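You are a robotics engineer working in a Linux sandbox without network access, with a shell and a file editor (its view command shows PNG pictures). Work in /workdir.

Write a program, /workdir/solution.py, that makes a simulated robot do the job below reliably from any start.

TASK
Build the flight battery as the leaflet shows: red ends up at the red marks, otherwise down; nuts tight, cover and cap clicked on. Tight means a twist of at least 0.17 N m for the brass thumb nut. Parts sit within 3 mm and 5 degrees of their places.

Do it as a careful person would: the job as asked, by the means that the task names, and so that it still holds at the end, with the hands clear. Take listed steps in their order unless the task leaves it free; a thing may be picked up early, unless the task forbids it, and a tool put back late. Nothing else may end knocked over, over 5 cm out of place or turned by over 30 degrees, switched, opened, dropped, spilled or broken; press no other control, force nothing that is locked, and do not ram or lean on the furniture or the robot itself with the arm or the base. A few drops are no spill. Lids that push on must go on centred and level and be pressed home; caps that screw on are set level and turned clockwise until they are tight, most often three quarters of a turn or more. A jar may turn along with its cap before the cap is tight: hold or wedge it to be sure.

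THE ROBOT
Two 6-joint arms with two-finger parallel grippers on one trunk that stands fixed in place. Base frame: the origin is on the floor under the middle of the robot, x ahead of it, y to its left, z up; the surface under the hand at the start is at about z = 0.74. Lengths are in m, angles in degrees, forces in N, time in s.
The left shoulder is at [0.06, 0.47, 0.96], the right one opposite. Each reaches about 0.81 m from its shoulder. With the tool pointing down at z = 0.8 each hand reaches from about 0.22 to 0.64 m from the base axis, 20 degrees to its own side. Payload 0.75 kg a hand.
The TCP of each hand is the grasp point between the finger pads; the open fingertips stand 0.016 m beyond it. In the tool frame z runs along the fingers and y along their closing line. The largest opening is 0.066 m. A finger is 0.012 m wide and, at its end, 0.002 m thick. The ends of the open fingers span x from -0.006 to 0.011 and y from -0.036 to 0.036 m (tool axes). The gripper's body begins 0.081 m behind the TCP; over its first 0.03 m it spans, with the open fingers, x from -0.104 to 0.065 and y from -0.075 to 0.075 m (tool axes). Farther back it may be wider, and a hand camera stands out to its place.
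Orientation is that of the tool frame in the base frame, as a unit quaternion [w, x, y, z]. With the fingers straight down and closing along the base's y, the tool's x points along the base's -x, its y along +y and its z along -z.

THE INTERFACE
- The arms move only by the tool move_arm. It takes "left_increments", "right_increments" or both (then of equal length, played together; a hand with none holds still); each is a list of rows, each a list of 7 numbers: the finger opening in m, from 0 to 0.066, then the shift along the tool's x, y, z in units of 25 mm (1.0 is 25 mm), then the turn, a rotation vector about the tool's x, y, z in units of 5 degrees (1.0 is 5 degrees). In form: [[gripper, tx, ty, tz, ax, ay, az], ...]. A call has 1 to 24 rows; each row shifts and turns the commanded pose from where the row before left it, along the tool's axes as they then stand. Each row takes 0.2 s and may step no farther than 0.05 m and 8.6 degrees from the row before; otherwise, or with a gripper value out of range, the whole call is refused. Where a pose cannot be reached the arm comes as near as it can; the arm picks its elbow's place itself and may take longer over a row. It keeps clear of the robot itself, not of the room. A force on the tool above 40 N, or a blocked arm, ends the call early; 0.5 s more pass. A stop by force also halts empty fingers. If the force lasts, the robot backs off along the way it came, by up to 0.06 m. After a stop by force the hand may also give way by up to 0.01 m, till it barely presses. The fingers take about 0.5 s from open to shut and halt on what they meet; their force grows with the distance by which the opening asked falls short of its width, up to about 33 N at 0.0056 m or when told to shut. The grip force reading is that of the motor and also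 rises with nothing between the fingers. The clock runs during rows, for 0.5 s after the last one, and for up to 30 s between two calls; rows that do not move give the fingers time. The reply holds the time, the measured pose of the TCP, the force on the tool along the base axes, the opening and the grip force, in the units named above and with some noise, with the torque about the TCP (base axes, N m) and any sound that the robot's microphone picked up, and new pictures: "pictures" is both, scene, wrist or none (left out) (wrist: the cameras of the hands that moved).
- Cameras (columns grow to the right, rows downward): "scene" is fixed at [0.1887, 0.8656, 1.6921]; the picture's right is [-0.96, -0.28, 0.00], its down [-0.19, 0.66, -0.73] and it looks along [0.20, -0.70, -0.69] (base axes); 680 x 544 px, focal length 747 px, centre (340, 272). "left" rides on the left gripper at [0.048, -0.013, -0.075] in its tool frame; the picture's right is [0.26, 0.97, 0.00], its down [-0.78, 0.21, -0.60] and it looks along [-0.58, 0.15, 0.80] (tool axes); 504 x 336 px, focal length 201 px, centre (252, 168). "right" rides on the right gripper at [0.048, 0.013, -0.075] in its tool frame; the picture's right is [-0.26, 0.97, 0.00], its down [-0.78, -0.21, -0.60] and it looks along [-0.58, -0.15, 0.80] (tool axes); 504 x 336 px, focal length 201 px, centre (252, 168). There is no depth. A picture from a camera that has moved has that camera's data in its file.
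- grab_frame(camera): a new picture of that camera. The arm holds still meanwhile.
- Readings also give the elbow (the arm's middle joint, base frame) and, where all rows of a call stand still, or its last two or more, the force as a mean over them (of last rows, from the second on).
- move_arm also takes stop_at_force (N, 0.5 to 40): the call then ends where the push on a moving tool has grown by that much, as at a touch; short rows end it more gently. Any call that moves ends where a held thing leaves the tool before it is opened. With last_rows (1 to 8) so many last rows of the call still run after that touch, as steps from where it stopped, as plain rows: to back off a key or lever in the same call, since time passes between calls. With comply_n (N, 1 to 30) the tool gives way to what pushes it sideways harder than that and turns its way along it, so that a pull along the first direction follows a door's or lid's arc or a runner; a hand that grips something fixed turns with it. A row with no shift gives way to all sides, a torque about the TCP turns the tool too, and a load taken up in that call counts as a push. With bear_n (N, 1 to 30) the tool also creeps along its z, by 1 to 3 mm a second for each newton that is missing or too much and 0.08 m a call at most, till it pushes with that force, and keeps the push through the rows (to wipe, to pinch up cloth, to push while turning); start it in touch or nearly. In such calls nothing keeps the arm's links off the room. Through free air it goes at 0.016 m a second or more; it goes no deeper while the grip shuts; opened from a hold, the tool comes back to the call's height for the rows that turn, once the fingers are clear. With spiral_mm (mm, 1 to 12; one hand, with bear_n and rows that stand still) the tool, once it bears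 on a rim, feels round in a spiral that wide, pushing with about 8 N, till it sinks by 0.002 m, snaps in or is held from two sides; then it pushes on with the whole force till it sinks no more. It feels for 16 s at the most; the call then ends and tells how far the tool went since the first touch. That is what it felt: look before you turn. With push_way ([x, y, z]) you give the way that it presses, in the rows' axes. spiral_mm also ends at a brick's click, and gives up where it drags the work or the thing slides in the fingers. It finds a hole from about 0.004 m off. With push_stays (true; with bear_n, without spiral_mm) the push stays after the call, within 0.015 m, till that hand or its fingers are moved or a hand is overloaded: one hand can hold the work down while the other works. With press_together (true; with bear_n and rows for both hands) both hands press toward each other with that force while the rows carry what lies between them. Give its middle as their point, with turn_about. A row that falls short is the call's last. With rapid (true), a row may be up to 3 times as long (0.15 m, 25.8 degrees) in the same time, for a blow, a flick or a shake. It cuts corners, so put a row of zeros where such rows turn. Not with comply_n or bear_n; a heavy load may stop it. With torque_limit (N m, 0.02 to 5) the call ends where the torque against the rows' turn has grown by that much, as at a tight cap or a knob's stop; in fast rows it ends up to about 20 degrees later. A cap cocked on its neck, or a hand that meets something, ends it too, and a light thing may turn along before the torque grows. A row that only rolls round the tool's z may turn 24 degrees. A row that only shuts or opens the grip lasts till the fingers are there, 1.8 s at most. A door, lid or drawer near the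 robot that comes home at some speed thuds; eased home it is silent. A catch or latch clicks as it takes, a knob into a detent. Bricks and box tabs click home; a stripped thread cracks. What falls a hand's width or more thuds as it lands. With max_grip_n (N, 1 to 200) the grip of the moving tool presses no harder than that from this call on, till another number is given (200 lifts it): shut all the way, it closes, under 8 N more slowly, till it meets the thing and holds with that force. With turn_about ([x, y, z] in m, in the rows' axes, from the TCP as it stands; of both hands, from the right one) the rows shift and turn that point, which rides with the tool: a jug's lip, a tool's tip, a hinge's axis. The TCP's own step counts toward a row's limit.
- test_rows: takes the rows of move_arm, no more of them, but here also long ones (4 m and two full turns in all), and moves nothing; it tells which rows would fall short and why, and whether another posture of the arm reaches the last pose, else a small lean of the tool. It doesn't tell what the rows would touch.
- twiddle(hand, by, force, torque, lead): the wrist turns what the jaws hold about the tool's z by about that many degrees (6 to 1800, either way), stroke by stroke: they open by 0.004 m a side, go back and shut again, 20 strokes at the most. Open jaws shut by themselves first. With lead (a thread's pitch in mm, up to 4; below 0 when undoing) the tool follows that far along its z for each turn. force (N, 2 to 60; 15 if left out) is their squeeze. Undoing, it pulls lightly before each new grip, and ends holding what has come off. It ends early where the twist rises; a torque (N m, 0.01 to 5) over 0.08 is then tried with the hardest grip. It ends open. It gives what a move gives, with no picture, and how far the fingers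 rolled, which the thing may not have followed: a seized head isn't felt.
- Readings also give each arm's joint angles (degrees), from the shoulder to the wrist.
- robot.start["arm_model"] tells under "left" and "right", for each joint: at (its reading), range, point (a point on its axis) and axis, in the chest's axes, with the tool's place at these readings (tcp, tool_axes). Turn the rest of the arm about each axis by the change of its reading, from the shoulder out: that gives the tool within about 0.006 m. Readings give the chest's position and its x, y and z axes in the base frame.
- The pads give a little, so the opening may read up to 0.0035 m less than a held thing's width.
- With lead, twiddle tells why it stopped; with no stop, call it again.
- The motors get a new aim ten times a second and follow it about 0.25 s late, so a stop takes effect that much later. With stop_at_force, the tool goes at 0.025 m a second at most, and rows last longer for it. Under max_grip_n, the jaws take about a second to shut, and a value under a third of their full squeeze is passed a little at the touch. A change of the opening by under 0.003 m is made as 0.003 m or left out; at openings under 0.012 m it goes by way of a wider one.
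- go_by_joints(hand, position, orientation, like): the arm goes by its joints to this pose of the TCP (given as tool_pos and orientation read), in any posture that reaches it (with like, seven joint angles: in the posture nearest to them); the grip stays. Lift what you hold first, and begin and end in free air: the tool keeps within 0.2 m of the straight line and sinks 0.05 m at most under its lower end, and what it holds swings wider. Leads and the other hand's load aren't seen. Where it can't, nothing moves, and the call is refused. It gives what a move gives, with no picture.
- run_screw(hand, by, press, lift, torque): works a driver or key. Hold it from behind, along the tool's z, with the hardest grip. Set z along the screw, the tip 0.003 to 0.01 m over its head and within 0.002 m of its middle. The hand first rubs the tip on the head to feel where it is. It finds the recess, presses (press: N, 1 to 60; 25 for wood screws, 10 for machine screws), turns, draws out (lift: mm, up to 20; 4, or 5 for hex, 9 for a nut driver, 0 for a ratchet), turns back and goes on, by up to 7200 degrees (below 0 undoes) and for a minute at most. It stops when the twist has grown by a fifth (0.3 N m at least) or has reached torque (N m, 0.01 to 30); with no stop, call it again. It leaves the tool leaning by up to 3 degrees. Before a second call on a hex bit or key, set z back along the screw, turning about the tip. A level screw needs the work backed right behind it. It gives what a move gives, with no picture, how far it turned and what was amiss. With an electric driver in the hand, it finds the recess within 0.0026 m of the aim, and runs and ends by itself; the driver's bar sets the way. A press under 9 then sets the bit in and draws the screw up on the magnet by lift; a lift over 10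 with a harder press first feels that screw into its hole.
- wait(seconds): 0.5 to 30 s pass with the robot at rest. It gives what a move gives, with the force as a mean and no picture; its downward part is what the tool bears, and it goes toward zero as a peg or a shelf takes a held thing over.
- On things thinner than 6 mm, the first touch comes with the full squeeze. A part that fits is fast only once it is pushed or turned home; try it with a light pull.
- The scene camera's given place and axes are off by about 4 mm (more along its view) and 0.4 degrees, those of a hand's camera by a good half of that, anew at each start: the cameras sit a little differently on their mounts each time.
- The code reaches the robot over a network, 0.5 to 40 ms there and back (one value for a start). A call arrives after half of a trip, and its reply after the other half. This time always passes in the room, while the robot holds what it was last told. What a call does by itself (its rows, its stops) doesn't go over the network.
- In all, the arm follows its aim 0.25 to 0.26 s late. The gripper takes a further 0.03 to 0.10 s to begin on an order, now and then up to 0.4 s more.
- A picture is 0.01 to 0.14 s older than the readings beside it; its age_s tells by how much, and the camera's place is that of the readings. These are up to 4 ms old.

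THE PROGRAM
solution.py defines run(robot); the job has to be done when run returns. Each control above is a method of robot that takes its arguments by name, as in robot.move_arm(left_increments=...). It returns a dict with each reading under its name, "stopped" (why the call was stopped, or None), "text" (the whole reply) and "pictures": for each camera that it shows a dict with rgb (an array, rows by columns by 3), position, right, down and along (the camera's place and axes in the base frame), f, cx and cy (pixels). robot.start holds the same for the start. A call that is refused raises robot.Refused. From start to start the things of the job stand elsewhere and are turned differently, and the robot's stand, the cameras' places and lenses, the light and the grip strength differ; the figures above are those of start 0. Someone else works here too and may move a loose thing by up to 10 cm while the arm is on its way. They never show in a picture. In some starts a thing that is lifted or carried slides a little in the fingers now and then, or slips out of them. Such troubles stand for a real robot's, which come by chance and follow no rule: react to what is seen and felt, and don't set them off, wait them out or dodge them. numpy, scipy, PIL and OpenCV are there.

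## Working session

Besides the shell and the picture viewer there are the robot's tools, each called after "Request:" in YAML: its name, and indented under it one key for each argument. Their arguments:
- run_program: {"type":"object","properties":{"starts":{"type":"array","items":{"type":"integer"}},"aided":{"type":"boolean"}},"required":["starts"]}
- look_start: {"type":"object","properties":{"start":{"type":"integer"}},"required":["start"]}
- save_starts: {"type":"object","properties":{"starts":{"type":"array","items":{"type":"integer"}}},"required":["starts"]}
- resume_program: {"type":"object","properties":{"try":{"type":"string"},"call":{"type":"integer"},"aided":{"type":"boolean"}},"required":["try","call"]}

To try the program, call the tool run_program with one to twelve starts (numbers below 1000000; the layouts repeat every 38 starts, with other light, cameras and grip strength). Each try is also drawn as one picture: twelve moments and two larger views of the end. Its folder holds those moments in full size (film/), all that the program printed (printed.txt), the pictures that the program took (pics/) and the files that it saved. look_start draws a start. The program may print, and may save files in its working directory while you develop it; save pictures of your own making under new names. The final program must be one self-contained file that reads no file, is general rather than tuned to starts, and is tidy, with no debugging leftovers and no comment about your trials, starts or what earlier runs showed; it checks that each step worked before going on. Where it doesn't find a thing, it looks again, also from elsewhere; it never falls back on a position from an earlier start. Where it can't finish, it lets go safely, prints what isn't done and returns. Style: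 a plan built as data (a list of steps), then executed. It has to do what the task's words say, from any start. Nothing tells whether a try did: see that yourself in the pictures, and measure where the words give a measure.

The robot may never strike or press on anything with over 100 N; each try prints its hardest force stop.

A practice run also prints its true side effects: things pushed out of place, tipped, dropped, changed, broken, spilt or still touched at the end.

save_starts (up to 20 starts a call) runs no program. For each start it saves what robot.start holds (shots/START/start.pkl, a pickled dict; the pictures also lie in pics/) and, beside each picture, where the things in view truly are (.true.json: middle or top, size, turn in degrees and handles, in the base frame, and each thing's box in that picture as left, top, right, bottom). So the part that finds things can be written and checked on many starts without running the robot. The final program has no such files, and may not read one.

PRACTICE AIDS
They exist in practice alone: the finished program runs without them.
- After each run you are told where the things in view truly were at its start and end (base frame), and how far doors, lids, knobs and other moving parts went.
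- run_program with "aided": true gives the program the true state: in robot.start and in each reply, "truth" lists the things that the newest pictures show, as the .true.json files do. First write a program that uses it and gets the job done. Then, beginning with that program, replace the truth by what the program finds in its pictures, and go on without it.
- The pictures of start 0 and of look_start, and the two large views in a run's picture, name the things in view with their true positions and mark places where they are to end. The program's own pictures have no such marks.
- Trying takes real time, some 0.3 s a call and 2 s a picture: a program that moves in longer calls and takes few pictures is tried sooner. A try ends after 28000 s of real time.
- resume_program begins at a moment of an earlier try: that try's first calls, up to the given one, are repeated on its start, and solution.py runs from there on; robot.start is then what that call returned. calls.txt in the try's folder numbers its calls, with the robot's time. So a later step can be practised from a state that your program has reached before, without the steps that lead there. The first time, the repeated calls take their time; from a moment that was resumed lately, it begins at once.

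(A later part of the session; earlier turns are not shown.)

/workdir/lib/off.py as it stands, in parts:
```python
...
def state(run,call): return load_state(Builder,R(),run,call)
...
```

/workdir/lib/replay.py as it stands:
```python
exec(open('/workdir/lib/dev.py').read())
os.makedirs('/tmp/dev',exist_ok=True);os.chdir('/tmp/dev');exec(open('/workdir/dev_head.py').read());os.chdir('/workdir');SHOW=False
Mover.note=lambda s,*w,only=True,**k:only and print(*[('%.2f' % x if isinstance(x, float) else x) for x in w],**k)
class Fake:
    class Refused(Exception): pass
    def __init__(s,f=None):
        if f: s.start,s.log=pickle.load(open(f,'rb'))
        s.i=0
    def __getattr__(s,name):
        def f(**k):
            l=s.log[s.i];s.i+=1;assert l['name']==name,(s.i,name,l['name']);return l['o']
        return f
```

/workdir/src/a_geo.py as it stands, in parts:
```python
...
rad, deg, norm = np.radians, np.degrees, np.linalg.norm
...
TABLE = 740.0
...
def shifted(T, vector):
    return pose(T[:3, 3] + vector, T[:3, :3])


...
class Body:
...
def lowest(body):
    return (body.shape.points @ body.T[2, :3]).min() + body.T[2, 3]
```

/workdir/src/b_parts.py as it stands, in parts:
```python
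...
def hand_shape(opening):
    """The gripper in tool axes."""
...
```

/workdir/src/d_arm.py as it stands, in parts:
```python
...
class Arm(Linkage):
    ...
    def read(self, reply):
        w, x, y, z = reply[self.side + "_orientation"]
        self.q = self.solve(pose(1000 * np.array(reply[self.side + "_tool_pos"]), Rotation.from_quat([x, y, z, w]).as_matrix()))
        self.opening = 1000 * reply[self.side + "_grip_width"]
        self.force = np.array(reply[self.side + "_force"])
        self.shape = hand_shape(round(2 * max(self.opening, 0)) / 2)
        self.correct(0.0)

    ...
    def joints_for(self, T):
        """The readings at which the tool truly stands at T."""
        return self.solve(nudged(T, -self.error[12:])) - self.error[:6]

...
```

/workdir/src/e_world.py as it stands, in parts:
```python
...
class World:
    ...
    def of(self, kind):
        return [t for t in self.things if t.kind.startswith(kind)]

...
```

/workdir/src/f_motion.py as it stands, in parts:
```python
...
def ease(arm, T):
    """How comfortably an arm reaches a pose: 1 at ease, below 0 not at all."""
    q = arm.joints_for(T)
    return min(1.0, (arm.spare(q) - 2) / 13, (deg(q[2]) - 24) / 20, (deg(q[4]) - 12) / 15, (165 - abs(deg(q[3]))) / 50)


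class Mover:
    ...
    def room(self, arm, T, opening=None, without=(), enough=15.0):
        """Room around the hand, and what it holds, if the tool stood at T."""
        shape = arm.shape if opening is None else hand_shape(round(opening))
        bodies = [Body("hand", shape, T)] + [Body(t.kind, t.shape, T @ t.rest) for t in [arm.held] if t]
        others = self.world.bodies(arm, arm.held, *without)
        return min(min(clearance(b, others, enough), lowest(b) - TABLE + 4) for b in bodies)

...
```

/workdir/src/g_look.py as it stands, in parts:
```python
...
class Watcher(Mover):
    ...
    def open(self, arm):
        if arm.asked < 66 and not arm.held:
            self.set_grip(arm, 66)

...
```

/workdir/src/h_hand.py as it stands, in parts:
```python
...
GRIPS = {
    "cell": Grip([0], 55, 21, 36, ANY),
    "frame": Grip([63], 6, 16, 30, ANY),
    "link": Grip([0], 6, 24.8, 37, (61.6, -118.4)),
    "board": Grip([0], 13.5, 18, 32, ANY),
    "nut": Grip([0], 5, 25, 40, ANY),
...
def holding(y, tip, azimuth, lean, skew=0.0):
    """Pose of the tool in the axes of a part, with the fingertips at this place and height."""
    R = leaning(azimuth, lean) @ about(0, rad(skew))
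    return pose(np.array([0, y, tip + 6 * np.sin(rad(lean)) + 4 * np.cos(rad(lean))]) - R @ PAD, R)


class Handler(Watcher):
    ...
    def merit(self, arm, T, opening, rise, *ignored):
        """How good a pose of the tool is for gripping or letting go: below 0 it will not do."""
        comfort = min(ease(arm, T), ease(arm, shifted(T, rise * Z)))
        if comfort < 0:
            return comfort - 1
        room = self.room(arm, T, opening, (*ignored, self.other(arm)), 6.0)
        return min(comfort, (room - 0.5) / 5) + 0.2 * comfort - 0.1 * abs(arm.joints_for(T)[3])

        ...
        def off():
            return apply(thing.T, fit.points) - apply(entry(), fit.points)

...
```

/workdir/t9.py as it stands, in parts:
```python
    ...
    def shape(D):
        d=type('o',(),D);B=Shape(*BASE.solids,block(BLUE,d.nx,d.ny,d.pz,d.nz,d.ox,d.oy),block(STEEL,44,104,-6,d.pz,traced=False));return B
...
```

Request:
run_program:
  starts: [20,21,22,23,24,25,26,27,53,55,38,39]
  aided: true

```text
start 20: the program ran to its end; ended at 1577 s after 919 calls; force stops 0; side effects: none; picture: runs/044_start20/film.png
truly, at the start (base frame, m): round cell middle [0.527, 0.294, 0.781], turned 95.0 degrees; round cell middle [0.577, 0.299, 0.781], turned 95.0 degrees; round cell middle [0.531, 0.244, 0.781], turned 95.0 degrees; round cell middle [0.581, 0.249, 0.781], turned 95.0 degrees; round cell middle [0.536, 0.194, 0.781], turned 95.0 degrees; round cell middle [0.586, 0.199, 0.781], turned 95.0 degrees; round cell middle [0.541, 0.145, 0.781], turned 95.0 degrees; round cell middle [0.59, 0.149, 0.781], turned 95.0 degrees; link frame middle [0.659, 0.221, 0.748], turned -89.0 degrees; copper link middle [0.417, -0.116, 0.746], turned -94.0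 degrees; copper link middle [0.474, -0.216, 0.746], turned -86.0 degrees; copper link middle [0.396, -0.278, 0.746], turned -65.0 degrees; copper link middle [0.484, -0.365, 0.746], turned -62.0 degrees; balance board middle [0.546, -0.268, 0.756], turned -88.0 degrees; brass thumb nut middle [0.521, -0.416, 0.747], turned -118.0 degrees; brass thumb nut middle [0.617, -0.363, 0.747], turned -94.0 degrees
truly, at the end (base frame, m): battery cover middle [0.575, -0.03, 0.822], turned -90.0 degrees; connector cap middle [0.576, -0.03, 0.87], turned -54.0 degrees; thumb nut middle [0.47, -0.478, 0.749], turned -90.0 degrees; thumb nut middle [0.528, -0.478, 0.749], turned -90.0 degrees; thumb nut middle [0.47, -0.535, 0.749], turned -90.0 degrees; cell holder middle [0.559, 0.221, 0.751], turned -85.0 degrees; thumb nut middle [0.528, -0.535, 0.749], turned -90.0 degrees; stub aerial middle [0.59, -0.475, 0.761], turned -90.0 degrees; nose camera middle [0.587, -0.535, 0.752], turned -90.0 degrees; motor arm middle [0.47, -0.641, 0.754], turned -90.0 degrees; small battery middle [0.655, -0.505, 0.753], turned -90.0 degrees; scrap tray middle [0.655, 0.525, 0.754], turned -90.0 degrees; battery base middle [0.575, -0.03, 0.799], turned -90.0 degrees
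copper link 2: the link is not where it was
919 77

start 21: the program ran to its end; ended at 1603 s after 911 calls; force stops 0; side effects: none; picture: runs/044_start21/film.png
truly, at the start (base frame, m): round cell middle [0.423, 0.307, 0.781], turned 86.0 degrees; round cell middle [0.473, 0.303, 0.781], turned 86.0 degrees; round cell middle [0.419, 0.257, 0.781], turned 86.0 degrees; round cell middle [0.469, 0.253, 0.781], turned 86.0 degrees; round cell middle [0.415, 0.207, 0.781], turned 86.0 degrees; round cell middle [0.465, 0.203, 0.781], turned 86.0 degrees; round cell middle [0.412, 0.157, 0.781], turned 86.0 degrees; round cell middle [0.462, 0.153, 0.781], turned 86.0 degrees; link frame middle [0.652, 0.244, 0.748], turned -97.0 degrees; copper link middle [0.39, -0.164, 0.746], turned -55.0 degrees; copper link middle [0.49, -0.16, 0.746], turned -81.0 degrees; copper link middle [0.415, -0.265, 0.746], turned -111.0 degrees; copper link middle [0.431, -0.214, 0.746], turned -108.0 degrees; balance board middle [0.554, -0.234, 0.756], turned -92.0 degrees; brass thumb nut middle [0.536, -0.342, 0.747], turned -123.0 degrees; brass thumb nut middle [0.545, -0.404, 0.747], turned -96.0 degrees
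truly, at the end (base frame, m): battery cover middle [0.575, -0.03, 0.822], turned -90.0 degrees; connector cap middle [0.575, -0.031, 0.87], turned -45.0 degrees; cell holder middle [0.442, 0.23, 0.751], turned -94.0 degrees; thumb nut middle [0.47, -0.478, 0.749], turned -90.0 degrees; thumb nut middle [0.528, -0.478, 0.749], turned -90.0 degrees; thumb nut middle [0.47, -0.535, 0.749], turned -90.0 degrees; thumb nut middle [0.528, -0.535, 0.749], turned -90.0 degrees; stub aerial middle [0.59, -0.475, 0.761], turned -90.0 degrees; nose camera middle [0.586, -0.535, 0.752], turned -90.0 degrees; motor arm middle [0.47, -0.642, 0.754], turned -90.0 degrees; small battery middle [0.655, -0.505, 0.753], turned -90.0 degrees; battery base middle [0.575, -0.03, 0.799], turned -90.0 degrees; scrap tray middle [0.655, 0.525, 0.754], turned -90.0 degrees
911 72

start 22: the program ran to its end; ended at 1611 s after 961 calls; force stops 0; side effects: none; picture: runs/044_start22/film.png
truly, at the start (base frame, m): round cell middle [0.443, 0.199, 0.781], turned 60.0 degrees; round cell middle [0.486, 0.174, 0.781], turned 60.0 degrees; round cell middle [0.418, 0.156, 0.781], turned 60.0 degrees; round cell middle [0.461, 0.131, 0.781], turned 60.0 degrees; round cell middle [0.392, 0.113, 0.781], turned 60.0 degrees; round cell middle [0.436, 0.088, 0.781], turned 60.0 degrees; round cell middle [0.367, 0.07, 0.781], turned 60.0 degrees; round cell middle [0.411, 0.044, 0.781], turned 60.0 degrees; link frame middle [0.644, 0.211, 0.748], turned -87.0 degrees; copper link middle [0.422, -0.19, 0.746], turned -102.0 degrees; copper link middle [0.445, -0.24, 0.746], turned -83.0 degrees; copper link middle [0.42, -0.288, 0.746], turned -108.0 degrees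; copper link middle [0.474, -0.328, 0.746], turned -93.0 degrees; balance board middle [0.558, -0.25, 0.756], turned -98.0 degrees; brass thumb nut middle [0.581, -0.416, 0.747], turned -69.0 degrees; brass thumb nut middle [0.626, -0.415, 0.747], turned -94.0 degrees
truly, at the end (base frame, m): battery cover middle [0.575, -0.03, 0.822], turned -90.0 degrees; connector cap middle [0.575, -0.031, 0.87], turned 10.0 degrees; thumb nut middle [0.47, -0.478, 0.749], turned -90.0 degrees; cell holder middle [0.427, 0.122, 0.751], turned -120.0 degrees; thumb nut middle [0.528, -0.478, 0.749], turned -90.0 degrees; thumb nut middle [0.47, -0.535, 0.749], turned -90.0 degrees; thumb nut middle [0.528, -0.535, 0.749], turned -90.0 degrees; stub aerial middle [0.59, -0.475, 0.761], turned -90.0 degrees; nose camera middle [0.586, -0.535, 0.752], turned -90.0 degrees; motor arm middle [0.47, -0.642, 0.754], turned -90.0 degrees; small battery middle [0.655, -0.505, 0.753], turned -90.0 degrees; battery base middle [0.575, -0.03, 0.799], turned -90.0 degrees; motor arm middle [0.528, -0.642, 0.754], turned -90.0 degrees
copper link 3: the link is not seen in the hand
left thumb nut: the nut slipped out of the fingers
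961 79

start 23: the program ran to its end; ended at 933 s after 590 calls; force stops 0; side effects: none; picture: runs/044_start23/film.png
truly, at the start (base frame, m): round cell middle [0.435, 0.289, 0.781], turned 109.0 degrees; round cell middle [0.482, 0.306, 0.781], turned 109.0 degrees; round cell middle [0.451, 0.242, 0.781], turned 109.0 degrees; round cell middle [0.499, 0.258, 0.781], turned 109.0 degrees; round cell middle [0.468, 0.195, 0.781], turned 109.0 degrees; round cell middle [0.515, 0.211, 0.781], turned 109.0 degrees; round cell middle [0.484, 0.147, 0.781], turned 109.0 degrees; round cell middle [0.531, 0.164, 0.781], turned 109.0 degrees; link frame middle [0.644, 0.196, 0.748], turned -104.0 degrees; copper link middle [0.384, -0.112, 0.746], turned -72.0 degrees; copper link middle [0.453, -0.111, 0.746], turned -71.0 degrees; copper link middle [0.417, -0.186, 0.746], turned -77.0 degrees; copper link middle [0.439, -0.231, 0.746], turned -73.0 degrees; balance board middle [0.559, -0.254, 0.756], turned -85.0 degrees; brass thumb nut middle [0.468, -0.391, 0.747], turned -69.0 degrees; brass thumb nut middle [0.744, -0.251, 0.747], turned -72.0 degrees
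truly, at the end (base frame, m): round cell middle [0.562, -0.043, 0.786], turned -41.0 degrees; round cell middle [0.562, -0.068, 0.786], turned 30.0 degrees; round cell middle [0.562, -0.018, 0.786], turned -174.0 degrees; round cell middle [0.562, 0.008, 0.786], turned -138.0 degrees; round cell middle [0.587, 0.008, 0.786], turned 17.0 degrees; link frame middle [0.574, -0.031, 0.829], turned -90.0 degrees; balance board middle [0.575, -0.031, 0.854], turned -90.0 degrees; brass thumb nut middle [0.574, 0.033, 0.853], turned -153.0 degrees; battery cover middle [0.643, -0.24, 0.78], turned -89.0 degrees; connector cap middle [0.75, -0.383, 0.747], turned -112.0 degrees; battery base middle [0.574, -0.03, 0.799], turned -90.0 degrees; cell holder middle [0.483, 0.227, 0.751], turned -71.0 degrees; battery leaflet middle [0.807, -0.006, 0.873], turned -90.0 degrees
copper link 1: the link does not go into its place
right thumb nut: no grip suits the nut
right thumb nut: no grip suits the nut
right thumb nut: no grip suits the nut
right thumb nut: no grip suits the nut
right thumb nut: no grip suits the nut
right thumb nut: no grip suits the nut
NOT DONE from right thumb nut
590 68

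start 24: the program ran to its end; ended at 1530 s after 896 calls; force stops 0; side effects: none; picture: runs/044_start24/film.png
truly, at the start (base frame, m): round cell middle [0.413, 0.251, 0.781], turned 101.0 degrees; round cell middle [0.462, 0.261, 0.781], turned 101.0 degrees; round cell middle [0.422, 0.202, 0.781], turned 101.0 degrees; round cell middle [0.471, 0.212, 0.781], turned 101.0 degrees; round cell middle [0.432, 0.153, 0.781], turned 101.0 degrees; round cell middle [0.481, 0.163, 0.781], turned 101.0 degrees; round cell middle [0.442, 0.104, 0.781], turned 101.0 degrees; round cell middle [0.491, 0.114, 0.781], turned 101.0 degrees; link frame middle [0.605, 0.258, 0.748], turned -73.0 degrees; copper link middle [0.461, -0.173, 0.746], turned -101.0 degrees; copper link middle [0.416, -0.22, 0.746], turned -103.0 degrees; copper link middle [0.481, -0.275, 0.746], turned -78.0 degrees; copper link middle [0.394, -0.33, 0.746], turned -98.0 degrees; balance board middle [0.557, -0.265, 0.756], turned -90.0 degrees; brass thumb nut middle [0.554, -0.377, 0.747], turned -66.0 degrees; brass thumb nut middle [0.627, -0.403, 0.747], turned -89.0 degrees
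truly, at the end (base frame, m): balance board middle [0.575, -0.03, 0.854], turned -90.0 degrees; battery cover middle [0.575, -0.031, 0.822], turned -90.0 degrees; connector cap middle [0.764, -0.323, 0.747], turned -95.0 degrees; battery base middle [0.575, -0.031, 0.799], turned -90.0 degrees; battery leaflet middle [0.815, -0.046, 0.873], turned -90.0 degrees; cell holder middle [0.452, 0.182, 0.751], turned -79.0 degrees; scrap tray middle [0.655, 0.525, 0.754], turned -90.0 degrees
cap: no grip suits the cap
cap: no grip suits the cap
cap: no grip suits the cap
cap: no grip suits the cap
cap: no grip suits the cap
cap: no grip suits the cap
NOT DONE from cap
896 74

start 25: the program ran to its end; ended at 1610 s after 924 calls; force stops 0; side effects: none; picture: runs/044_start25/film.png
truly, at the start (base frame, m): round cell middle [0.368, 0.225, 0.781], turned 95.0 degrees; round cell middle [0.417, 0.229, 0.781], turned 95.0 degrees; round cell middle [0.371, 0.175, 0.781], turned 95.0 degrees; round cell middle [0.421, 0.179, 0.781], turned 95.0 degrees; round cell middle [0.375, 0.125, 0.781], turned 95.0 degrees; round cell middle [0.425, 0.129, 0.781], turned 95.0 degrees; round cell middle [0.379, 0.076, 0.781], turned 95.0 degrees; round cell middle [0.429, 0.079, 0.781], turned 95.0 degrees; link frame middle [0.627, 0.252, 0.748], turned -124.0 degrees; copper link middle [0.371, -0.09, 0.746], turned -114.0 degrees; copper link middle [0.41, -0.233, 0.746], turned -102.0 degrees; copper link middle [0.466, -0.173, 0.746], turned -113.0 degrees; copper link middle [0.359, -0.294, 0.746], turned -116.0 degrees; balance board middle [0.56, -0.245, 0.756], turned -90.0 degrees; brass thumb nut middle [0.539, -0.398, 0.747], turned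 -84.0 degrees; brass thumb nut middle [0.7, -0.27, 0.747], turned -58.0 degrees
truly, at the end (base frame, m): balance board middle [0.575, -0.029, 0.854], turned -90.0 degrees; battery cover middle [0.575, -0.03, 0.822], turned -90.0 degrees; connector cap middle [0.767, -0.317, 0.747], turned -116.0 degrees; battery base middle [0.575, -0.03, 0.799], turned -90.0 degrees; battery leaflet middle [0.806, 0.014, 0.873], turned -89.0 degrees; cell holder middle [0.398, 0.152, 0.751], turned -85.0 degrees; scrap tray middle [0.655, 0.525, 0.754], turned -90.0 degrees
cap: no grip suits the cap
cap: no grip suits the cap
cap: no grip suits the cap
cap: no grip suits the cap
cap: no grip suits the cap
cap: no grip suits the cap
NOT DONE from cap
924 84

start 26: the program ran to its end; ended at 1574 s after 901 calls; force stops 0; side effects: none; picture: runs/044_start26/film.png
truly, at the start (base frame, m): round cell middle [0.466, 0.299, 0.781], turned 107.0 degrees; round cell middle [0.513, 0.314, 0.781], turned 107.0 degrees; round cell middle [0.481, 0.252, 0.781], turned 107.0 degrees; round cell middle [0.528, 0.267, 0.781], turned 107.0 degrees; round cell middle [0.496, 0.204, 0.781], turned 107.0 degrees; round cell middle [0.543, 0.219, 0.781], turned 107.0 degrees; round cell middle [0.51, 0.156, 0.781], turned 107.0 degrees; round cell middle [0.558, 0.171, 0.781], turned 107.0 degrees; link frame middle [0.628, 0.181, 0.748], turned -91.0 degrees; copper link middle [0.371, -0.069, 0.746], turned -96.0 degrees; copper link middle [0.464, -0.151, 0.746], turned -83.0 degrees; copper link middle [0.345, -0.223, 0.746], turned -82.0 degrees; copper link middle [0.422, -0.251, 0.746], turned -127.0 degrees; balance board middle [0.555, -0.239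, 0.756], turned -99.0 degrees; brass thumb nut middle [0.563, -0.358, 0.747], turned -114.0 degrees; brass thumb nut middle [0.51, -0.397, 0.747], turned -82.0 degrees
truly, at the end (base frame, m): battery cover middle [0.574, -0.031, 0.822], turned -90.0 degrees; connector cap middle [0.575, -0.03, 0.87], turned -63.0 degrees; thumb nut middle [0.47, -0.478, 0.749], turned -90.0 degrees; cell holder middle [0.512, 0.235, 0.751], turned -73.0 degrees; thumb nut middle [0.528, -0.478, 0.749], turned -90.0 degrees; thumb nut middle [0.47, -0.535, 0.749], turned -90.0 degrees; thumb nut middle [0.528, -0.535, 0.749], turned -90.0 degrees; stub aerial middle [0.59, -0.475, 0.761], turned -90.0 degrees; nose camera middle [0.586, -0.535, 0.752], turned -90.0 degrees; motor arm middle [0.47, -0.642, 0.754], turned -90.0 degrees; small battery middle [0.655, -0.505, 0.753], turned -90.0 degrees; battery base middle [0.574, -0.031, 0.799], turned -90.0 degrees; scrap tray middle [0.655, 0.525, 0.754], turned -90.0 degrees
cover: the cover is not where it was
901 78

start 27: the program ran to its end; ended at 1670 s after 1001 calls; force stops 0; side effects: none; picture: runs/044_start27/film.png
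truly, at the start (base frame, m): round cell middle [0.339, 0.189, 0.781], turned 116.0 degrees; round cell middle [0.384, 0.212, 0.781], turned 116.0 degrees; round cell middle [0.361, 0.145, 0.781], turned 116.0 degrees; round cell middle [0.406, 0.167, 0.781], turned 116.0 degrees; round cell middle [0.384, 0.1, 0.781], turned 116.0 degrees; round cell middle [0.428, 0.122, 0.781], turned 116.0 degrees; round cell middle [0.406, 0.055, 0.781], turned 116.0 degrees; round cell middle [0.45, 0.077, 0.781], turned 116.0 degrees; link frame middle [0.611, 0.221, 0.748], turned -79.0 degrees; copper link middle [0.423, -0.177, 0.746], turned -97.0 degrees; copper link middle [0.393, -0.235, 0.746], turned -59.0 degrees; copper link middle [0.471, -0.287, 0.746], turned -114.0 degrees; copper link middle [0.372, -0.326, 0.746], turned -116.0 degrees; balance board middle [0.552, -0.242, 0.756], turned -94.0 degrees; brass thumb nut middle [0.55, -0.41, 0.747], turned -110.0 degrees; brass thumb nut middle [0.605, -0.409, 0.747], turned -67.0 degrees
truly, at the end (base frame, m): battery cover middle [0.575, -0.031, 0.822], turned -90.0 degrees; connector cap middle [0.576, -0.03, 0.87], turned -94.0 degrees; thumb nut middle [0.47, -0.478, 0.749], turned -90.0 degrees; cell holder middle [0.395, 0.133, 0.751], turned -64.0 degrees; thumb nut middle [0.528, -0.478, 0.749], turned -90.0 degrees; thumb nut middle [0.47, -0.535, 0.749], turned -90.0 degrees; thumb nut middle [0.528, -0.535, 0.749], turned -90.0 degrees; stub aerial middle [0.591, -0.475, 0.761], turned -91.0 degrees; nose camera middle [0.586, -0.535, 0.752], turned -90.0 degrees; motor arm middle [0.47, -0.642, 0.754], turned -90.0 degrees; small battery middle [0.655, -0.505, 0.753], turned -90.0 degrees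; battery base middle [0.575, -0.031, 0.799], turned -90.0 degrees
left thumb nut: the fingers do not get round the nut
left thumb nut: the fingers do not get round the nut
left thumb nut: the fingers do not get round the nut
left thumb nut: the fingers do not get round the nut
cap: the cap is not where it was
1001 79

start 53: the program ran to its end; ended at 1593 s after 887 calls; force stops 0; side effects: none; picture: runs/044_start53/film.png
truly, at the start (base frame, m): round cell middle [0.368, 0.235, 0.781], turned 99.0 degrees; round cell middle [0.417, 0.243, 0.781], turned 99.0 degrees; round cell middle [0.375, 0.186, 0.781], turned 99.0 degrees; round cell middle [0.424, 0.193, 0.781], turned 99.0 degrees; round cell middle [0.383, 0.136, 0.781], turned 99.0 degrees; round cell middle [0.432, 0.144, 0.781], turned 99.0 degrees; round cell middle [0.39, 0.087, 0.781], turned 99.0 degrees; round cell middle [0.44, 0.094, 0.781], turned 99.0 degrees; link frame middle [0.584, 0.258, 0.748], turned -124.0 degrees; copper link middle [0.472, -0.097, 0.746], turned -68.0 degrees; copper link middle [0.42, -0.183, 0.746], turned -69.0 degrees; copper link middle [0.343, -0.179, 0.746], turned -60.0 degrees; copper link middle [0.389, -0.262, 0.746], turned -116.0 degrees; balance board middle [0.55, -0.251, 0.756], turned -95.0 degrees; brass thumb nut middle [0.567, -0.419, 0.747], turned -104.0 degrees; brass thumb nut middle [0.547, -0.366, 0.747], turned -91.0 degrees
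truly, at the end (base frame, m): balance board middle [0.575, -0.03, 0.854], turned -90.0 degrees; battery cover middle [0.575, -0.03, 0.822], turned -90.0 degrees; connector cap middle [0.752, -0.26, 0.747], turned -122.0 degrees; battery base middle [0.575, -0.03, 0.799], turned -90.0 degrees; battery leaflet middle [0.813, 0.025, 0.873], turned -91.0 degrees; cell holder middle [0.404, 0.165, 0.751], turned -81.0 degrees; scrap tray middle [0.655, 0.525, 0.754], turned -90.0 degrees
cover: the cover is not where it was
cap: no grip suits the cap
cap: no grip suits the cap
cap: no grip suits the cap
cap: no grip suits the cap
cap: no grip suits the cap
cap: no grip suits the cap
NOT DONE from cap
887 83

start 55: the program ran to its end; ended at 563 s after 359 calls; force stops 0; side effects: pack link2 is still touched; picture: runs/044_start55/film.png
truly, at the start (base frame, m): round cell middle [0.426, 0.24, 0.781], turned 55.0 degrees; round cell middle [0.467, 0.211, 0.781], turned 55.0 degrees; round cell middle [0.397, 0.199, 0.781], turned 55.0 degrees; round cell middle [0.438, 0.17, 0.781], turned 55.0 degrees; round cell middle [0.368, 0.158, 0.781], turned 55.0 degrees; round cell middle [0.409, 0.129, 0.781], turned 55.0 degrees; round cell middle [0.339, 0.117, 0.781], turned 55.0 degrees; round cell middle [0.38, 0.089, 0.781], turned 55.0 degrees; link frame middle [0.64, 0.194, 0.748], turned -99.0 degrees; copper link middle [0.419, -0.091, 0.746], turned -64.0 degrees; copper link middle [0.363, -0.165, 0.746], turned -114.0 degrees; copper link middle [0.422, -0.29, 0.746], turned -85.0 degrees; copper link middle [0.48, -0.312, 0.746], turned -51.0 degrees; balance board middle [0.559, -0.254, 0.756], turned -98.0 degrees; brass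 thumb nut middle [0.543, -0.367, 0.747], turned -118.0 degrees; brass thumb nut middle [0.562, -0.412, 0.747], turned -90.0 degrees
truly, at the end (base frame, m): round cell middle [0.563, -0.067, 0.786], turned 148.0 degrees; round cell middle [0.563, 0.007, 0.786], turned 173.0 degrees; round cell middle [0.588, -0.043, 0.786], turned -29.0 degrees; round cell middle [0.563, -0.017, 0.786], turned 160.0 degrees; round cell middle [0.563, -0.042, 0.786], turned -42.0 degrees; round cell middle [0.587, 0.008, 0.786], turned 148.0 degrees; link frame middle [0.576, -0.03, 0.829], turned -90.0 degrees; copper link middle [0.419, -0.091, 0.746], turned -64.0 degrees; copper link middle [0.332, -0.207, 0.746], turned -112.0 degrees; copper link middle [0.588, -0.078, 0.889], turned -134.0 degrees; copper link middle [0.48, -0.312, 0.746], turned -51.0 degrees; balance board middle [0.559, -0.254, 0.756], turned -98.0 degrees; brass thumb nut middle [0.543, -0.367, 0.747], turned -118.0 degrees; brass thumb nut middle [0.562, -0.412, 0.747], turned -90.0 degrees; battery cover middle [0.645, -0.243, 0.78], turned -97.0 degrees; connector cap middle [0.751, -0.378, 0.747], turned -72.0 degrees
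copper link 1: row 2 steps farther than a row can; nothing moved
copper link 1: no grip suits the link
copper link 1: no grip suits the link
copper link 1: no grip suits the link
copper link 1: no grip suits the link
copper link 1: no grip suits the link
NOT DONE from copper link 1
357 45

start 38: the program ran to its end; ended at 1701 s after 983 calls; force stops 0; side effects: none; picture: runs/044_start38/film.png
truly, at the start (base frame, m): round cell middle [0.47, 0.285, 0.781], turned 112.0 degrees; round cell middle [0.517, 0.304, 0.781], turned 112.0 degrees; round cell middle [0.489, 0.239, 0.781], turned 112.0 degrees; round cell middle [0.536, 0.257, 0.781], turned 112.0 degrees; round cell middle [0.508, 0.192, 0.781], turned 112.0 degrees; round cell middle [0.554, 0.211, 0.781], turned 112.0 degrees; round cell middle [0.527, 0.146, 0.781], turned 112.0 degrees; round cell middle [0.573, 0.165, 0.781], turned 112.0 degrees; link frame middle [0.654, 0.259, 0.748], turned -97.0 degrees; copper link middle [0.441, -0.114, 0.746], turned -103.0 degrees; copper link middle [0.456, -0.213, 0.746], turned -78.0 degrees; copper link middle [0.357, -0.18, 0.746], turned -128.0 degrees; copper link middle [0.404, -0.354, 0.746], turned -99.0 degrees; balance board middle [0.557, -0.256, 0.756], turned -85.0 degrees; brass thumb nut middle [0.487, -0.383, 0.747], turned -71.0 degrees; brass thumb nut middle [0.612, -0.416, 0.747], turned -109.0 degrees
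truly, at the end (base frame, m): battery cover middle [0.575, -0.031, 0.822], turned -90.0 degrees; connector cap middle [0.575, -0.03, 0.869], turned -83.0 degrees; thumb nut middle [0.47, -0.478, 0.749], turned -90.0 degrees; cell holder middle [0.522, 0.225, 0.751], turned -68.0 degrees; thumb nut middle [0.47, -0.535, 0.749], turned -90.0 degrees; thumb nut middle [0.528, -0.478, 0.749], turned -90.0 degrees; thumb nut middle [0.528, -0.535, 0.749], turned -90.0 degrees; stub aerial middle [0.59, -0.475, 0.761], turned -90.0 degrees; nose camera middle [0.586, -0.535, 0.752], turned -90.0 degrees; motor arm middle [0.47, -0.642, 0.754], turned -90.0 degrees; small battery middle [0.655, -0.505, 0.753], turned -90.0 degrees; scrap tray middle [0.655, 0.525, 0.754], turned -90.0 degrees; battery base middle [0.575, -0.031, 0.799], turned -90.0 degrees
balance board: the board is not where it was
983 78

start 39: the program ran to its end; ended at 1562 s after 903 calls; force stops 0; side effects: none; picture: runs/044_start39/film.png
truly, at the start (base frame, m): round cell middle [0.399, 0.282, 0.781], turned 128.0 degrees; round cell middle [0.438, 0.313, 0.781], turned 128.0 degrees; round cell middle [0.43, 0.243, 0.781], turned 128.0 degrees; round cell middle [0.469, 0.274, 0.781], turned 128.0 degrees; round cell middle [0.461, 0.203, 0.781], turned 128.0 degrees; round cell middle [0.5, 0.234, 0.781], turned 128.0 degrees; round cell middle [0.492, 0.164, 0.781], turned 128.0 degrees; round cell middle [0.531, 0.195, 0.781], turned 128.0 degrees; link frame middle [0.639, 0.231, 0.748], turned -79.0 degrees; copper link middle [0.476, -0.161, 0.746], turned -74.0 degrees; copper link middle [0.364, -0.182, 0.746], turned -118.0 degrees; copper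 link middle [0.452, -0.233, 0.746], turned -65.0 degrees; copper link middle [0.397, -0.318, 0.746], turned -87.0 degrees; balance board middle [0.551, -0.258, 0.756], turned -92.0 degrees; brass thumb nut middle [0.542, -0.418, 0.747], turned -93.0 degrees; brass thumb nut middle [0.738, -0.355, 0.747], turned -52.0 degrees
truly, at the end (base frame, m): battery cover middle [0.575, -0.03, 0.822], turned -90.0 degrees; connector cap middle [0.575, -0.03, 0.869], turned -130.0 degrees; cell holder middle [0.465, 0.239, 0.751], turned -52.0 degrees; thumb nut middle [0.47, -0.478, 0.749], turned -90.0 degrees; thumb nut middle [0.47, -0.535, 0.749], turned -90.0 degrees; thumb nut middle [0.528, -0.478, 0.749], turned -90.0 degrees; thumb nut middle [0.528, -0.535, 0.749], turned -90.0 degrees; stub aerial middle [0.59, -0.475, 0.761], turned -90.0 degrees; nose camera middle [0.586, -0.535, 0.752], turned -90.0 degrees; motor arm middle [0.47, -0.642, 0.754], turned -90.0 degrees; small battery middle [0.655, -0.505, 0.753], turned -90.0 degrees; scrap tray middle [0.655, 0.525, 0.754], turned -90.0 degrees; battery base middle [0.575, -0.03, 0.799], turned -90.0 degrees; motor arm middle [0.528, -0.642, 0.754], turned -90.0 degrees
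903 73
```

```bash
cd /workdir && for s in 24 25 53 23; do echo == $s; grep -E "choose|fetch|TROUBLE|STATE (click|left thumb)" runs/044_start$s/notes.txt | tail -22 | head -7; done; cat > t.py <<'E'
exec(open('/workdir/lib/off.py').read())
for s,kind in ((24,'cap'),(25,'cap'),(53,'cap'),(23,'nut')):
    run='044_start%d'%s
    last=max(int(x.split('_')[-1][:-4]) for x in glob.glob('runs/%s/state_*.pkl'%run))
    B=state(run,last); arm=B.right
    t=[t for t in B.world.of(kind) if not t.placed][0]
    print(run,t.T[:3,3],'leaflet',B.world.leaflet[0].T[:3,3],B.world.leaflet[0].shape.points.min(0),B.world.leaflet[0].shape.points.max(0),'err',deg(arm.error[:6]))
    g=GRIPS[kind]
    for lean in (40,45,50,53,55,57,59,62):
        best=max((B.merit(arm,t.T@holding(0,g.tip,a,lean),g.opening,35,t),a) for a in g.bearings)
        T=t.T@holding(0,g.tip,best[1],lean)
        print('  ',lean,np.round(best,2),'ease %.2f %.2f'%(ease(arm,T),ease(arm,shifted(T,35*Z))),'room %.1f'%B.room(arm,T,g.opening,(t,B.left),6.),'table %.1f'%(lowest(Body('hand',hand_shape(40),T))-TABLE),deg(arm.joints_for(T)))
E
python3 t.py
```

```text
== 24
513 choose nut 1.20
819 choose cover -1.21
819 fetch cover right 0.32
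896 STATE clicking the cover on
896 choose cap 0.05
896 fetch cap right 0.05
896 TROUBLE cap no grip suits the cap
== 25
532 choose nut -1.01
532 fetch cover right 0.64
870 choose cover 0.72
924 STATE clicking the cover on
924 choose cap -0.06
924 fetch cap right -0.06
924 TROUBLE cap no grip suits the cap
== 53
828 choose cover 0.41
832 TROUBLE cover the cover is not where it was
836 choose cover 0.62
887 STATE clicking the cover on
887 choose cap -1.00
887 fetch cap right -1.00
887 TROUBLE cap no grip suits the cap
== 23
502 choose link 0.65
529 choose board 1.11
560 choose nut 1.05
590 STATE left thumb nut
590 choose nut -1.01
590 fetch nut right -1.04
590 TROUBLE right thumb nut no grip suits the nut
044_start24 [ 760.16 -328.64  740.  ] leaflet [822.75 -47.58 740.32] [-108.5 -218.     0. ] [ 84.5 218.  265. ] err [-2.2  -0.47  0.72  4.71  0.75 -2.29]
   40 [-1.15 12.  ] ease -0.15 0.15 room 6.0 table 3.9 [13.49 67.99 42.02 -3.93 28.94  1.04]
   45 [ 0.05 12.  ] ease 0.05 0.37 room 6.0 table 3.9 [13.47 65.4  49.94 -3.37 18.63  0.47]
   50 [0.01 0.  ] ease 0.08 0.38 room 6.0 table 3.9 [ 16.86  64.94  53.76 -48.59  15.6   54.5 ]
   53 [ 0.02 24.  ] ease 0.10 0.22 room 6.0 table 3.9 [  9.85  64.69  56.15  57.31  13.93 -68.98]
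   55 [-0.04 24.  ] ease 0.07 0.13 room 6.0 table 3.9 [  9.72  64.56  57.77  70.82  13.07 -82.5 ]
   57 [-0.06 24.  ] ease 0.07 0.09 room 6.0 table 3.9 [  9.59  64.54  59.19  84.88  13.06 -96.56]
   59 [-0.05 24.  ] ease 0.11 0.10 room 6.0 table 3.9 [   9.47   64.63   60.44   97.91   13.84 -109.59]
   62 [-0.1 24. ] ease 0.08 0.21 room 3.1 table -0.9 [   9.29   64.94   62.    113.55   16.13 -125.2 ]
044_start25 [ 763.06 -313.22  740.02] leaflet [802.85  18.72 739.99] [-108.5 -218.     0. ] [ 84.5 218.  265. ] err [ 0.07  0.05 -0.15  0.66  1.13 -0.38]
   40 [-1.27 12.  ] ease -0.27 0.03 room 6.0 table 3.9 [12.62 69.57 38.52 -1.33 30.87  1.37]
   45 [-1.04 12.  ] ease -0.04 0.28 room 6.0 table 3.9 [12.63 66.48 47.39 -1.77 20.09  1.8 ]
   50 [-0.06 24.  ] ease 0.01 0.35 room 6.0 table 4.0 [  9.27  65.86  51.51  39.51  16.53 -48.07]
   53 [-0.03 24.  ] ease 0.05 0.19 room 6.0 table 4.0 [  9.08  65.32  54.52  55.26  13.3  -63.84]
   55 [-0.06  0.  ] ease 0.05 0.14 room 6.0 table 4.0 [ 16.33  65.29  55.89 -70.31  13.04  78.94]
   57 [-0.1  0. ] ease 0.04 0.08 room 6.0 table 4.0 [ 16.45  65.22  57.41 -84.29  12.65  92.92]
   59 [-0.1  0. ] ease 0.06 0.07 room 6.0 table 4.0 [ 16.57  65.26  58.73 -97.9   13.08 106.52]
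   62 [-0.14 24.  ] ease 0.05 0.09 room 3.1 table -0.9 [   8.58   65.36   60.74  116.42   14.23 -124.96]
044_start53 [ 752.76 -257.78  740.01] leaflet [816.21  27.05 740.06] [-108.5 -218.     0. ] [ 84.5 218.  265. ] err [ 1.19  0.15 -0.1  -2.67 -0.66  2.91]
   40 [-1.43 12.  ] ease -0.43 -0.11 room 6.0 table 3.9 [17.16 71.59 34.13 -5.45 35.41  9.25]
   45 [-1.15 12.  ] ease -0.15 0.17 room 6.0 table 3.9 [ 17.33  67.94  44.11 -10.35  24.36  14.22]
   50 [-1. 12.] ease -0.00 0.33 room 6.0 table 3.9 [ 17.49  66.04  50.88 -20.99  15.12  24.89]
   53 [-1.08 24.  ] ease -0.08 0.06 room 6.0 table 4.0 [ 14.01  65.46  53.97  41.96  10.73 -46.62]
   55 [-1.12  0.  ] ease -0.12 0.24 room 6.0 table 4.0 [ 21.18  67.51  50.86 -62.95  21.42  75.01]
   57 [-1.11  0.  ] ease -0.11 0.25 room 6.0 table 4.0 [ 21.35  67.38  52.47 -72.42  20.8   84.46]
   59 [-1.11  0.  ] ease -0.11 0.26 room 6.0 table 4.0 [ 21.52  67.37  53.87 -81.95  20.77  93.97]
   62 [-1.12  0.  ] ease -0.12 0.25 room 3.1 table -0.9 [ 21.75  67.57  55.59 -95.27  21.72 107.24]
044_start23 [ 739.81 -250.4   740.01] leaflet [808.84  -1.59 740.16] [-108.5 -218.     0. ] [ 84.5 218.  265. ] err [-0.83 -0.27  0.23  2.2   1.8   0.64]
   40 [-1.15 12.  ] ease -0.15 0.16 room -28.8 table 4.9 [19.72 67.93 42.1  -9.18 28.51  9.47]
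   45 [-1.1  0. ] ease -0.10 0.22 room -28.6 table 4.9 [ 22.85  67.27  45.97 -34.81  25.68  43.69]
   50 [-1.04 24.  ] ease -0.04 0.12 room -28.5 table 4.9 [ 16.54  64.15  55.35  32.3   11.42 -40.83]
   53 [-1.01 36.  ] ease -0.01 0.33 room -28.6 table 4.9 [ 12.98  66.15  52.95  60.52  20.77 -77.45]
   55 [ -1.27 -12.  ] ease -0.27 0.09 room -28.7 table 5.0 [ 26.92  69.48  47.17 -68.19  30.56  84.54]
   57 [ -1.26 -12.  ] ease -0.26 0.10 room -28.9 table 5.0 [ 27.18  69.4   48.64 -74.02  30.21  90.31]
   59 [-1. 36.] ease -0.00 0.36 room -28.9 table 5.0 [  12.41   66.03   57.26   86.49   20.17 -103.36]
   62 [-1.03 36.  ] ease -0.03 0.35 room -28.9 table 0.1 [  12.15   66.33   58.8    98.13   21.5  -114.95]
```

```bash
cd /workdir && python3 -c "
import pickle,glob
for f in sorted(glob.glob('shots/*/start.pkl'))[:3]:
    s=pickle.load(open(f,'rb')); m=s['arm_model']['right']
    print(f,[(j.get('at'),j.get('range')) for j in (m['joints'] if 'joints' in m else m)] if not isinstance(m,dict) or 'joints' in m else m)
"; ls shots | tr '\n' ' '; grep -n "HIGHEST" -r src_034/*.py | head -3; ls
```

```text
shots/0/start.pkl {'at': [52.35, 18.47, 0.0, 71.3, 0.02, 91.46, 51.96], 'range': [[-175.0, 175.0], [-104.0, 70.0], [0.0, 0.0], [2.0, 178.0], [-175.0, 175.0], [-105.0, 126.0], [-175.0, 175.0]], 'point': [[0.06, -0.47, -0.0481], [0.06, -0.47, 0.0], [0.06, -0.47, 0.0], [0.1526, -0.35, 0.2657], [0.2747, -0.1917, 0.2665], [0.3358, -0.1125, 0.2669], [0.3344, -0.1143, 0.1622]], 'axis': [[0.0, 0.0, 1.0], [-0.7917, 0.6109, 0.0], [0.0, 0.0, 0.0], [-0.7917, 0.6109, 0.0], [0.6109, 0.7917, 0.004], [-0.7917, 0.6109, 0.0004], [-0.0134, -0.0167, -0.9998]], 'slides': [False, False, False, False, False, False, False], 'tcp': [0.3332, -0.1158, 0.0672], 'tool_axes': [[-0.9999, -0.0059, 0.0127],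 [-0.0061, 0.9998, -0.0167], [-0.0126, -0.0167, -0.9998]]}
shots/1/start.pkl {'at': [52.63, 20.15, 0.0, 75.15, 0.06, 85.96, 52.32], 'range': [[-175.0, 175.0], [-104.0, 70.0], [0.0, 0.0], [2.0, 178.0], [-175.0, 175.0], [-105.0, 126.0], [-175.0, 175.0]], 'point': [[0.06, -0.47, -0.048], [0.06, -0.47, 0.0], [0.06, -0.47, 0.0], [0.1566, -0.3434, 0.2611], [0.2775, -0.1852, 0.2427], [0.338, -0.106, 0.2334], [0.3365, -0.1078, 0.1287]], 'axis': [[0.0, 0.0, 1.0], [-0.7947, 0.6069, 0.0], [0.0, 0.0, 0.0], [-0.7947, 0.6069, 0.0], [0.6044, 0.7914, -0.0923], [-0.7947, 0.607, 0.0011], [-0.0142, -0.0167, -0.9998]], 'slides': [False, False, False, False, False, False, False], 'tcp': [0.3352, -0.1094, 0.0337], 'tool_axes': [[-0.9999, -0.0045, 0.0134], [-0.0047, 0.9999, -0.0166], [-0.0134, -0.0167, -0.9998]]}
shots/10/start.pkl {'at': [53.05, 22.05, 0.0, 63.7, 0.04, 95.5, 52.76], 'range': [[-175.0, 175.0], [-104.0, 70.0], [0.0, 0.0], [2.0, 178.0], [-175.0, 175.0], [-105.0, 126.0], [-175.0, 175.0]], 'point': [[0.06, -0.47, -0.0481], [0.06, -0.47, 0.0], [0.06, -0.47, 0.0], [0.1609, -0.3359, 0.2557], [0.2808, -0.1765, 0.2705], [0.3407, -0.0968, 0.278], [0.3393, -0.0986, 0.1732]], 'axis': [[0.0, 0.0, 1.0], [-0.7991, 0.6011, 0.0], [0.0, 0.0, 0.0], [-0.7991, 0.6011, 0.0], [0.5995, 0.7969, 0.0742], [-0.7992, 0.6011, 0.0006], [-0.0136, -0.017, -0.9998]], 'slides': [False, False, False, False, False, False, False], 'tcp': [0.3381, -0.1002, 0.0783], 'tool_axes': [[-0.9999, -0.0042, 0.0128], [-0.0044, 0.9998, -0.0169], [-0.0128, -0.017, -0.9998]]}
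0 1 10 11 12 13 14 15 16 17 18 19 2 3 38 39 4 40 41 42 43 44 45 46 47 48 49 5 50 51 52 53 54 55 56 57 6 7 8 9 src_034/d_arm.py:6:LOWEST, HIGHEST = rad([-170, -100, 19, -170, 8, -170]), rad([170, 68, 165, 170, 120, 170])
src_034/d_arm.py:46:        return deg(min((q - LOWEST).min(), (HIGHEST - q).min()))
__pycache__
bench.py
build.sh
cases
check.py
dev_head.py
drop1.py
e.py
ex.py
full.py
jobs.py
lib
pics
runs
shots
slid2.py
slides.py
solution.py
src
src_034
src_039
src_040
src_042
start0
stat_lower.py
t.py
t1.py
t10.py
t11.py
t12.py
t2.py
t3.py
t4.py
t5.py
t6.py
t7.py
t8.py
t9.py
tools_m.py
v
worst.py
```

```bash
cd /workdir && awk '$1>=318' runs/044_start55/notes.txt | cut -c1-200 | head -50; echo; grep -B22 -A3 "TROUBLE copper link 3" runs/044_start22/notes.txt | cut -c1-200 | tail -16; echo;  grep -B22 -A6 "TROUBLE left thumb" runs/044_start22/notes.txt | cut -c1-200
```

```text
318 seated frame [True, True] 0.77 0.79 [ 0.11  0.35  0.29 -0.34  0.34  0.41] [-0.06  0.29 -0.21]
318 STATE link frame
318 choose link 0.56
318 hold 0.56 [ 0.    0.   13.07] 45.00
322 seen 0.98 [ 427.78 -288.32  739.89]
324 settle 0 -11.17 324 [ 3.99  0.93  0.    0.38 -1.34 -0.16]
325 settle 1 -13.39 325 [-0.63  0.32  0.    0.06 -0.11  0.09]
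326 dipped [-0.87  0.13 -7.6 ]
327 settle 0 -1.12 327 [-2.43 -0.34 -1.12  0.07  0.26  0.21]
328 settle 1 0.79 328 [-0.97  0.19  0.79  0.18 -0.14 -0.14]
329 at grip 0.94 [ 1.04 -0.55 -0.62 -0.    0.    0.  ]
330 shut 23.50 [ 1.73 -1.03 -0.15 -0.    0.   -0.  ]
331 STATE lifted
337 post [539.15  66.01 925.17] [486.46 138.11 945.46] 0.77 0.55
340 watch right frame 0.87; 340 watch left frame 0.77; 340 link 1.00 [True, True] 0.84 0.79 [-0.21  0.02 -0.84] [-0.41 -0.3  -0.24]
343 watch right frame 0.80; 343 watch left frame 0.69; 343 link 0.00 [True, False] 0.64 0.53 [0.3  0.06 0.  ] [0.34 0.61 2.41]
343 settle 0 -11.12 343 [-0.53 -1.23  0.   -0.3  -1.43  1.61]
344 settle 1 -8.24 344 [ 0.09  0.67  0.    0.87 -0.75  0.5 ]
345 feel [ 0.46 -0.19  0.29] [-0.44  0.24 -0.39]
346 feel [ 0.61  0.07 -0.02] [-0.62  0.08 -0.1 ]
347 feel [ 0.78  0.5  -0.19] [-0.56  0.17 -0.33]
348 feel [-1.31  1.52 -1.89] [-0.54  0.67 -0.05]
348 depths 0 [-1.32  1.52 -1.88]
351 watch right frame 0.73; 351 watch left frame 0.71; 351 link 1.00 [False, False] 0.30 0.27 [0. 0. 0.] [0. 0. 0.]
351 link 2.50 [False, False] 0.28 0.31 [0. 0. 0.] [0. 0. 0.]
351 link 5 [True, False] 0.72 0.20 [-0.01 -0.32  3.06] [ 0.46 24.4  -0.98]
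351 settle 0 -2.58 351 [  0.43  -2.38   0.    23.03 -10.58   0.22]
352 settle 1 -0.20 352 [-16.01  89.55   0.    19.01  -1.47  18.61]
352 TROUBLE copper link 1 row 2 steps farther than a row can; nothing moved
352 choose link -1
352 fetch link right -1.25
352 TROUBLE copper link 1 no grip suits the link
353 choose link -1
353 fetch link right -1.25
353 TROUBLE copper link 1 no grip suits the link
354 choose link -1
354 fetch link right -1.10
354 TROUBLE copper link 1 no grip suits the link
355 choose link -1
355 fetch link right -1.10
355 TROUBLE copper link 1 no grip suits the link
356 HEARD None stopped in row 4 (right hand): the force on the tool changed by as much as was asked; the commanded pose now lies on the row's line, as far along as the tool got
356 choose link -1
356 fetch link right -1.10
356 TROUBLE copper link 1 no grip suits the link
357 STATE end

402 settle 0 -9.83 402 [ 5.78  2.13  0.    0.21 -1.59 -0.23]
403 settle 1 -10.50 403 [ 0.54  0.41  0.   -0.27  0.09 -0.14]
404 dipped [-1.29  0.12 -6.23]
405 settle 0 -1.21 405 [-0.52 -0.77 -1.21 -0.25  0.32 -0.14]
406 at grip 0.93 [ 0.4   0.69  1.05  0.   -0.    0.  ]
407 shut 23.60 [ 0.97  0.75  0.71  0.   -0.01  0.01]
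408 STATE lifted
410 post [556.39  24.18 891.38] [538.36 109.76 880.98] 0.97 0.80
413 watch right frame 0.88; 413 watch left frame 0.81; 413 link 1.00 [False, True] 0.37 0.62 [ 0.64  0.74 -0.31] [-0.85 -4.92  1.1 ]
416 watch right frame 0.77; 416 watch left frame 0.79; 416 link 0.00 [False, False] 0.17 0.42 [0. 0. 0.] [0. 0. 0.]
416 link 2.50 [False, False] 0.23 0.52 [0. 0. 0.] [0. 0. 0.]
416 link 5 [False, False] 0.24 0.22 [0. 0. 0.] [0. 0. 0.]
416 TROUBLE copper link 3 the link is not seen in the hand
419 lower [ 0.07  0.33 13.88] [ 0.11 -0.08  0.45]
420 lower [-1.23 -1.67  4.23] [-0.03  0.19 -0.26]
421 lower [0.98 0.29 1.41] [-0.08  0.   -0.14]

493 post [507.86  73.68 921.56] [463.45 141.57 955.97] 0.92 0.94
496 watch right base 0.82; 496 watch left base 0.91; 496 board 1.00 [True, True] 0.74 0.70 [-0.48  0.16  0.25] [-0.46 -0.03 -0.06]
499 watch right base 0.82; 499 watch left base 0.91; 499 board 0.00 [True, True] 0.73 0.86 [-0.15 -0.09  0.14] [ 0.12 -0.53 -0.16]
499 settle 0 4.16 499 [-0.29 -0.22  0.   -0.36  0.58 -0.16]
500 feel [-0.17 -0.16 -3.96] [ 0.17 -0.31  0.16]
501 feel [ 0.03 -0.71 -9.62] [ 0.1  -0.07  0.32]
503 watch right base 0.83; 503 watch left base 0.91; 503 board 1.00 [True, True] 0.75 0.86 [-0.08 -0.01  0.13] [ 0.04 -0.22 -0.01]
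503 depths 1 [  0.29  -0.9   -9.38   0.94  -0.92 -10.02]
504 lower [ 0.96  0.71 -0.59] [ 0.08 -0.39  0.28]
504 STATE lowered
508 seated board [True, True] 0.88 0.90 [0.47 0.55 0.77 1.06 0.55 0.88] [-0.05  0.39  0.27]
508 STATE balance board
508 choose nut 1.11
508 hold 1.11 [ 0.    0.   12.07] 45.00
512 seen 0.72 [ 574.61 -415.82  740.04]
514 settle 0 -8.11 514 [ 4.47  1.51  0.    0.29 -1.27  0.49]
515 settle 1 -7.62 515 [-0.66 -0.56  0.   -0.25 -0.1  -0.25]
516 dipped [-0.18 -0.52 -7.83]
517 settle 0 -0.67 517 [ 0.31  0.21 -0.67 -0.08  0.08  0.45]
518 at grip 0.78 [-0.11 -0.34  0.46  0.   -0.   -0.01]
519 shut 23.80 [ 0.08 -0.24  0.46  0.   -0.   -0.01]
520 HEARD None stopped in row 6 (right hand): the held thing left the tool; the commanded pose is now the measured one
520 TROUBLE left thumb nut the nut slipped out of the fingers
526 look right [ 525. -360.  900.] 89 []
526 choose nut 1.11
526 hold 1.11 [ 0.    0.   12.07] 45.00
529 seen 0.76 [ 571.03 -416.73  740.04]
531 settle 0 -10.42 531 [ 3.34  1.84  0.    0.17 -0.85  0.06]
532 settle 1 -8.75 532 [-0.06 -0.37  0.   -0.39 -0.02  0.12]
```

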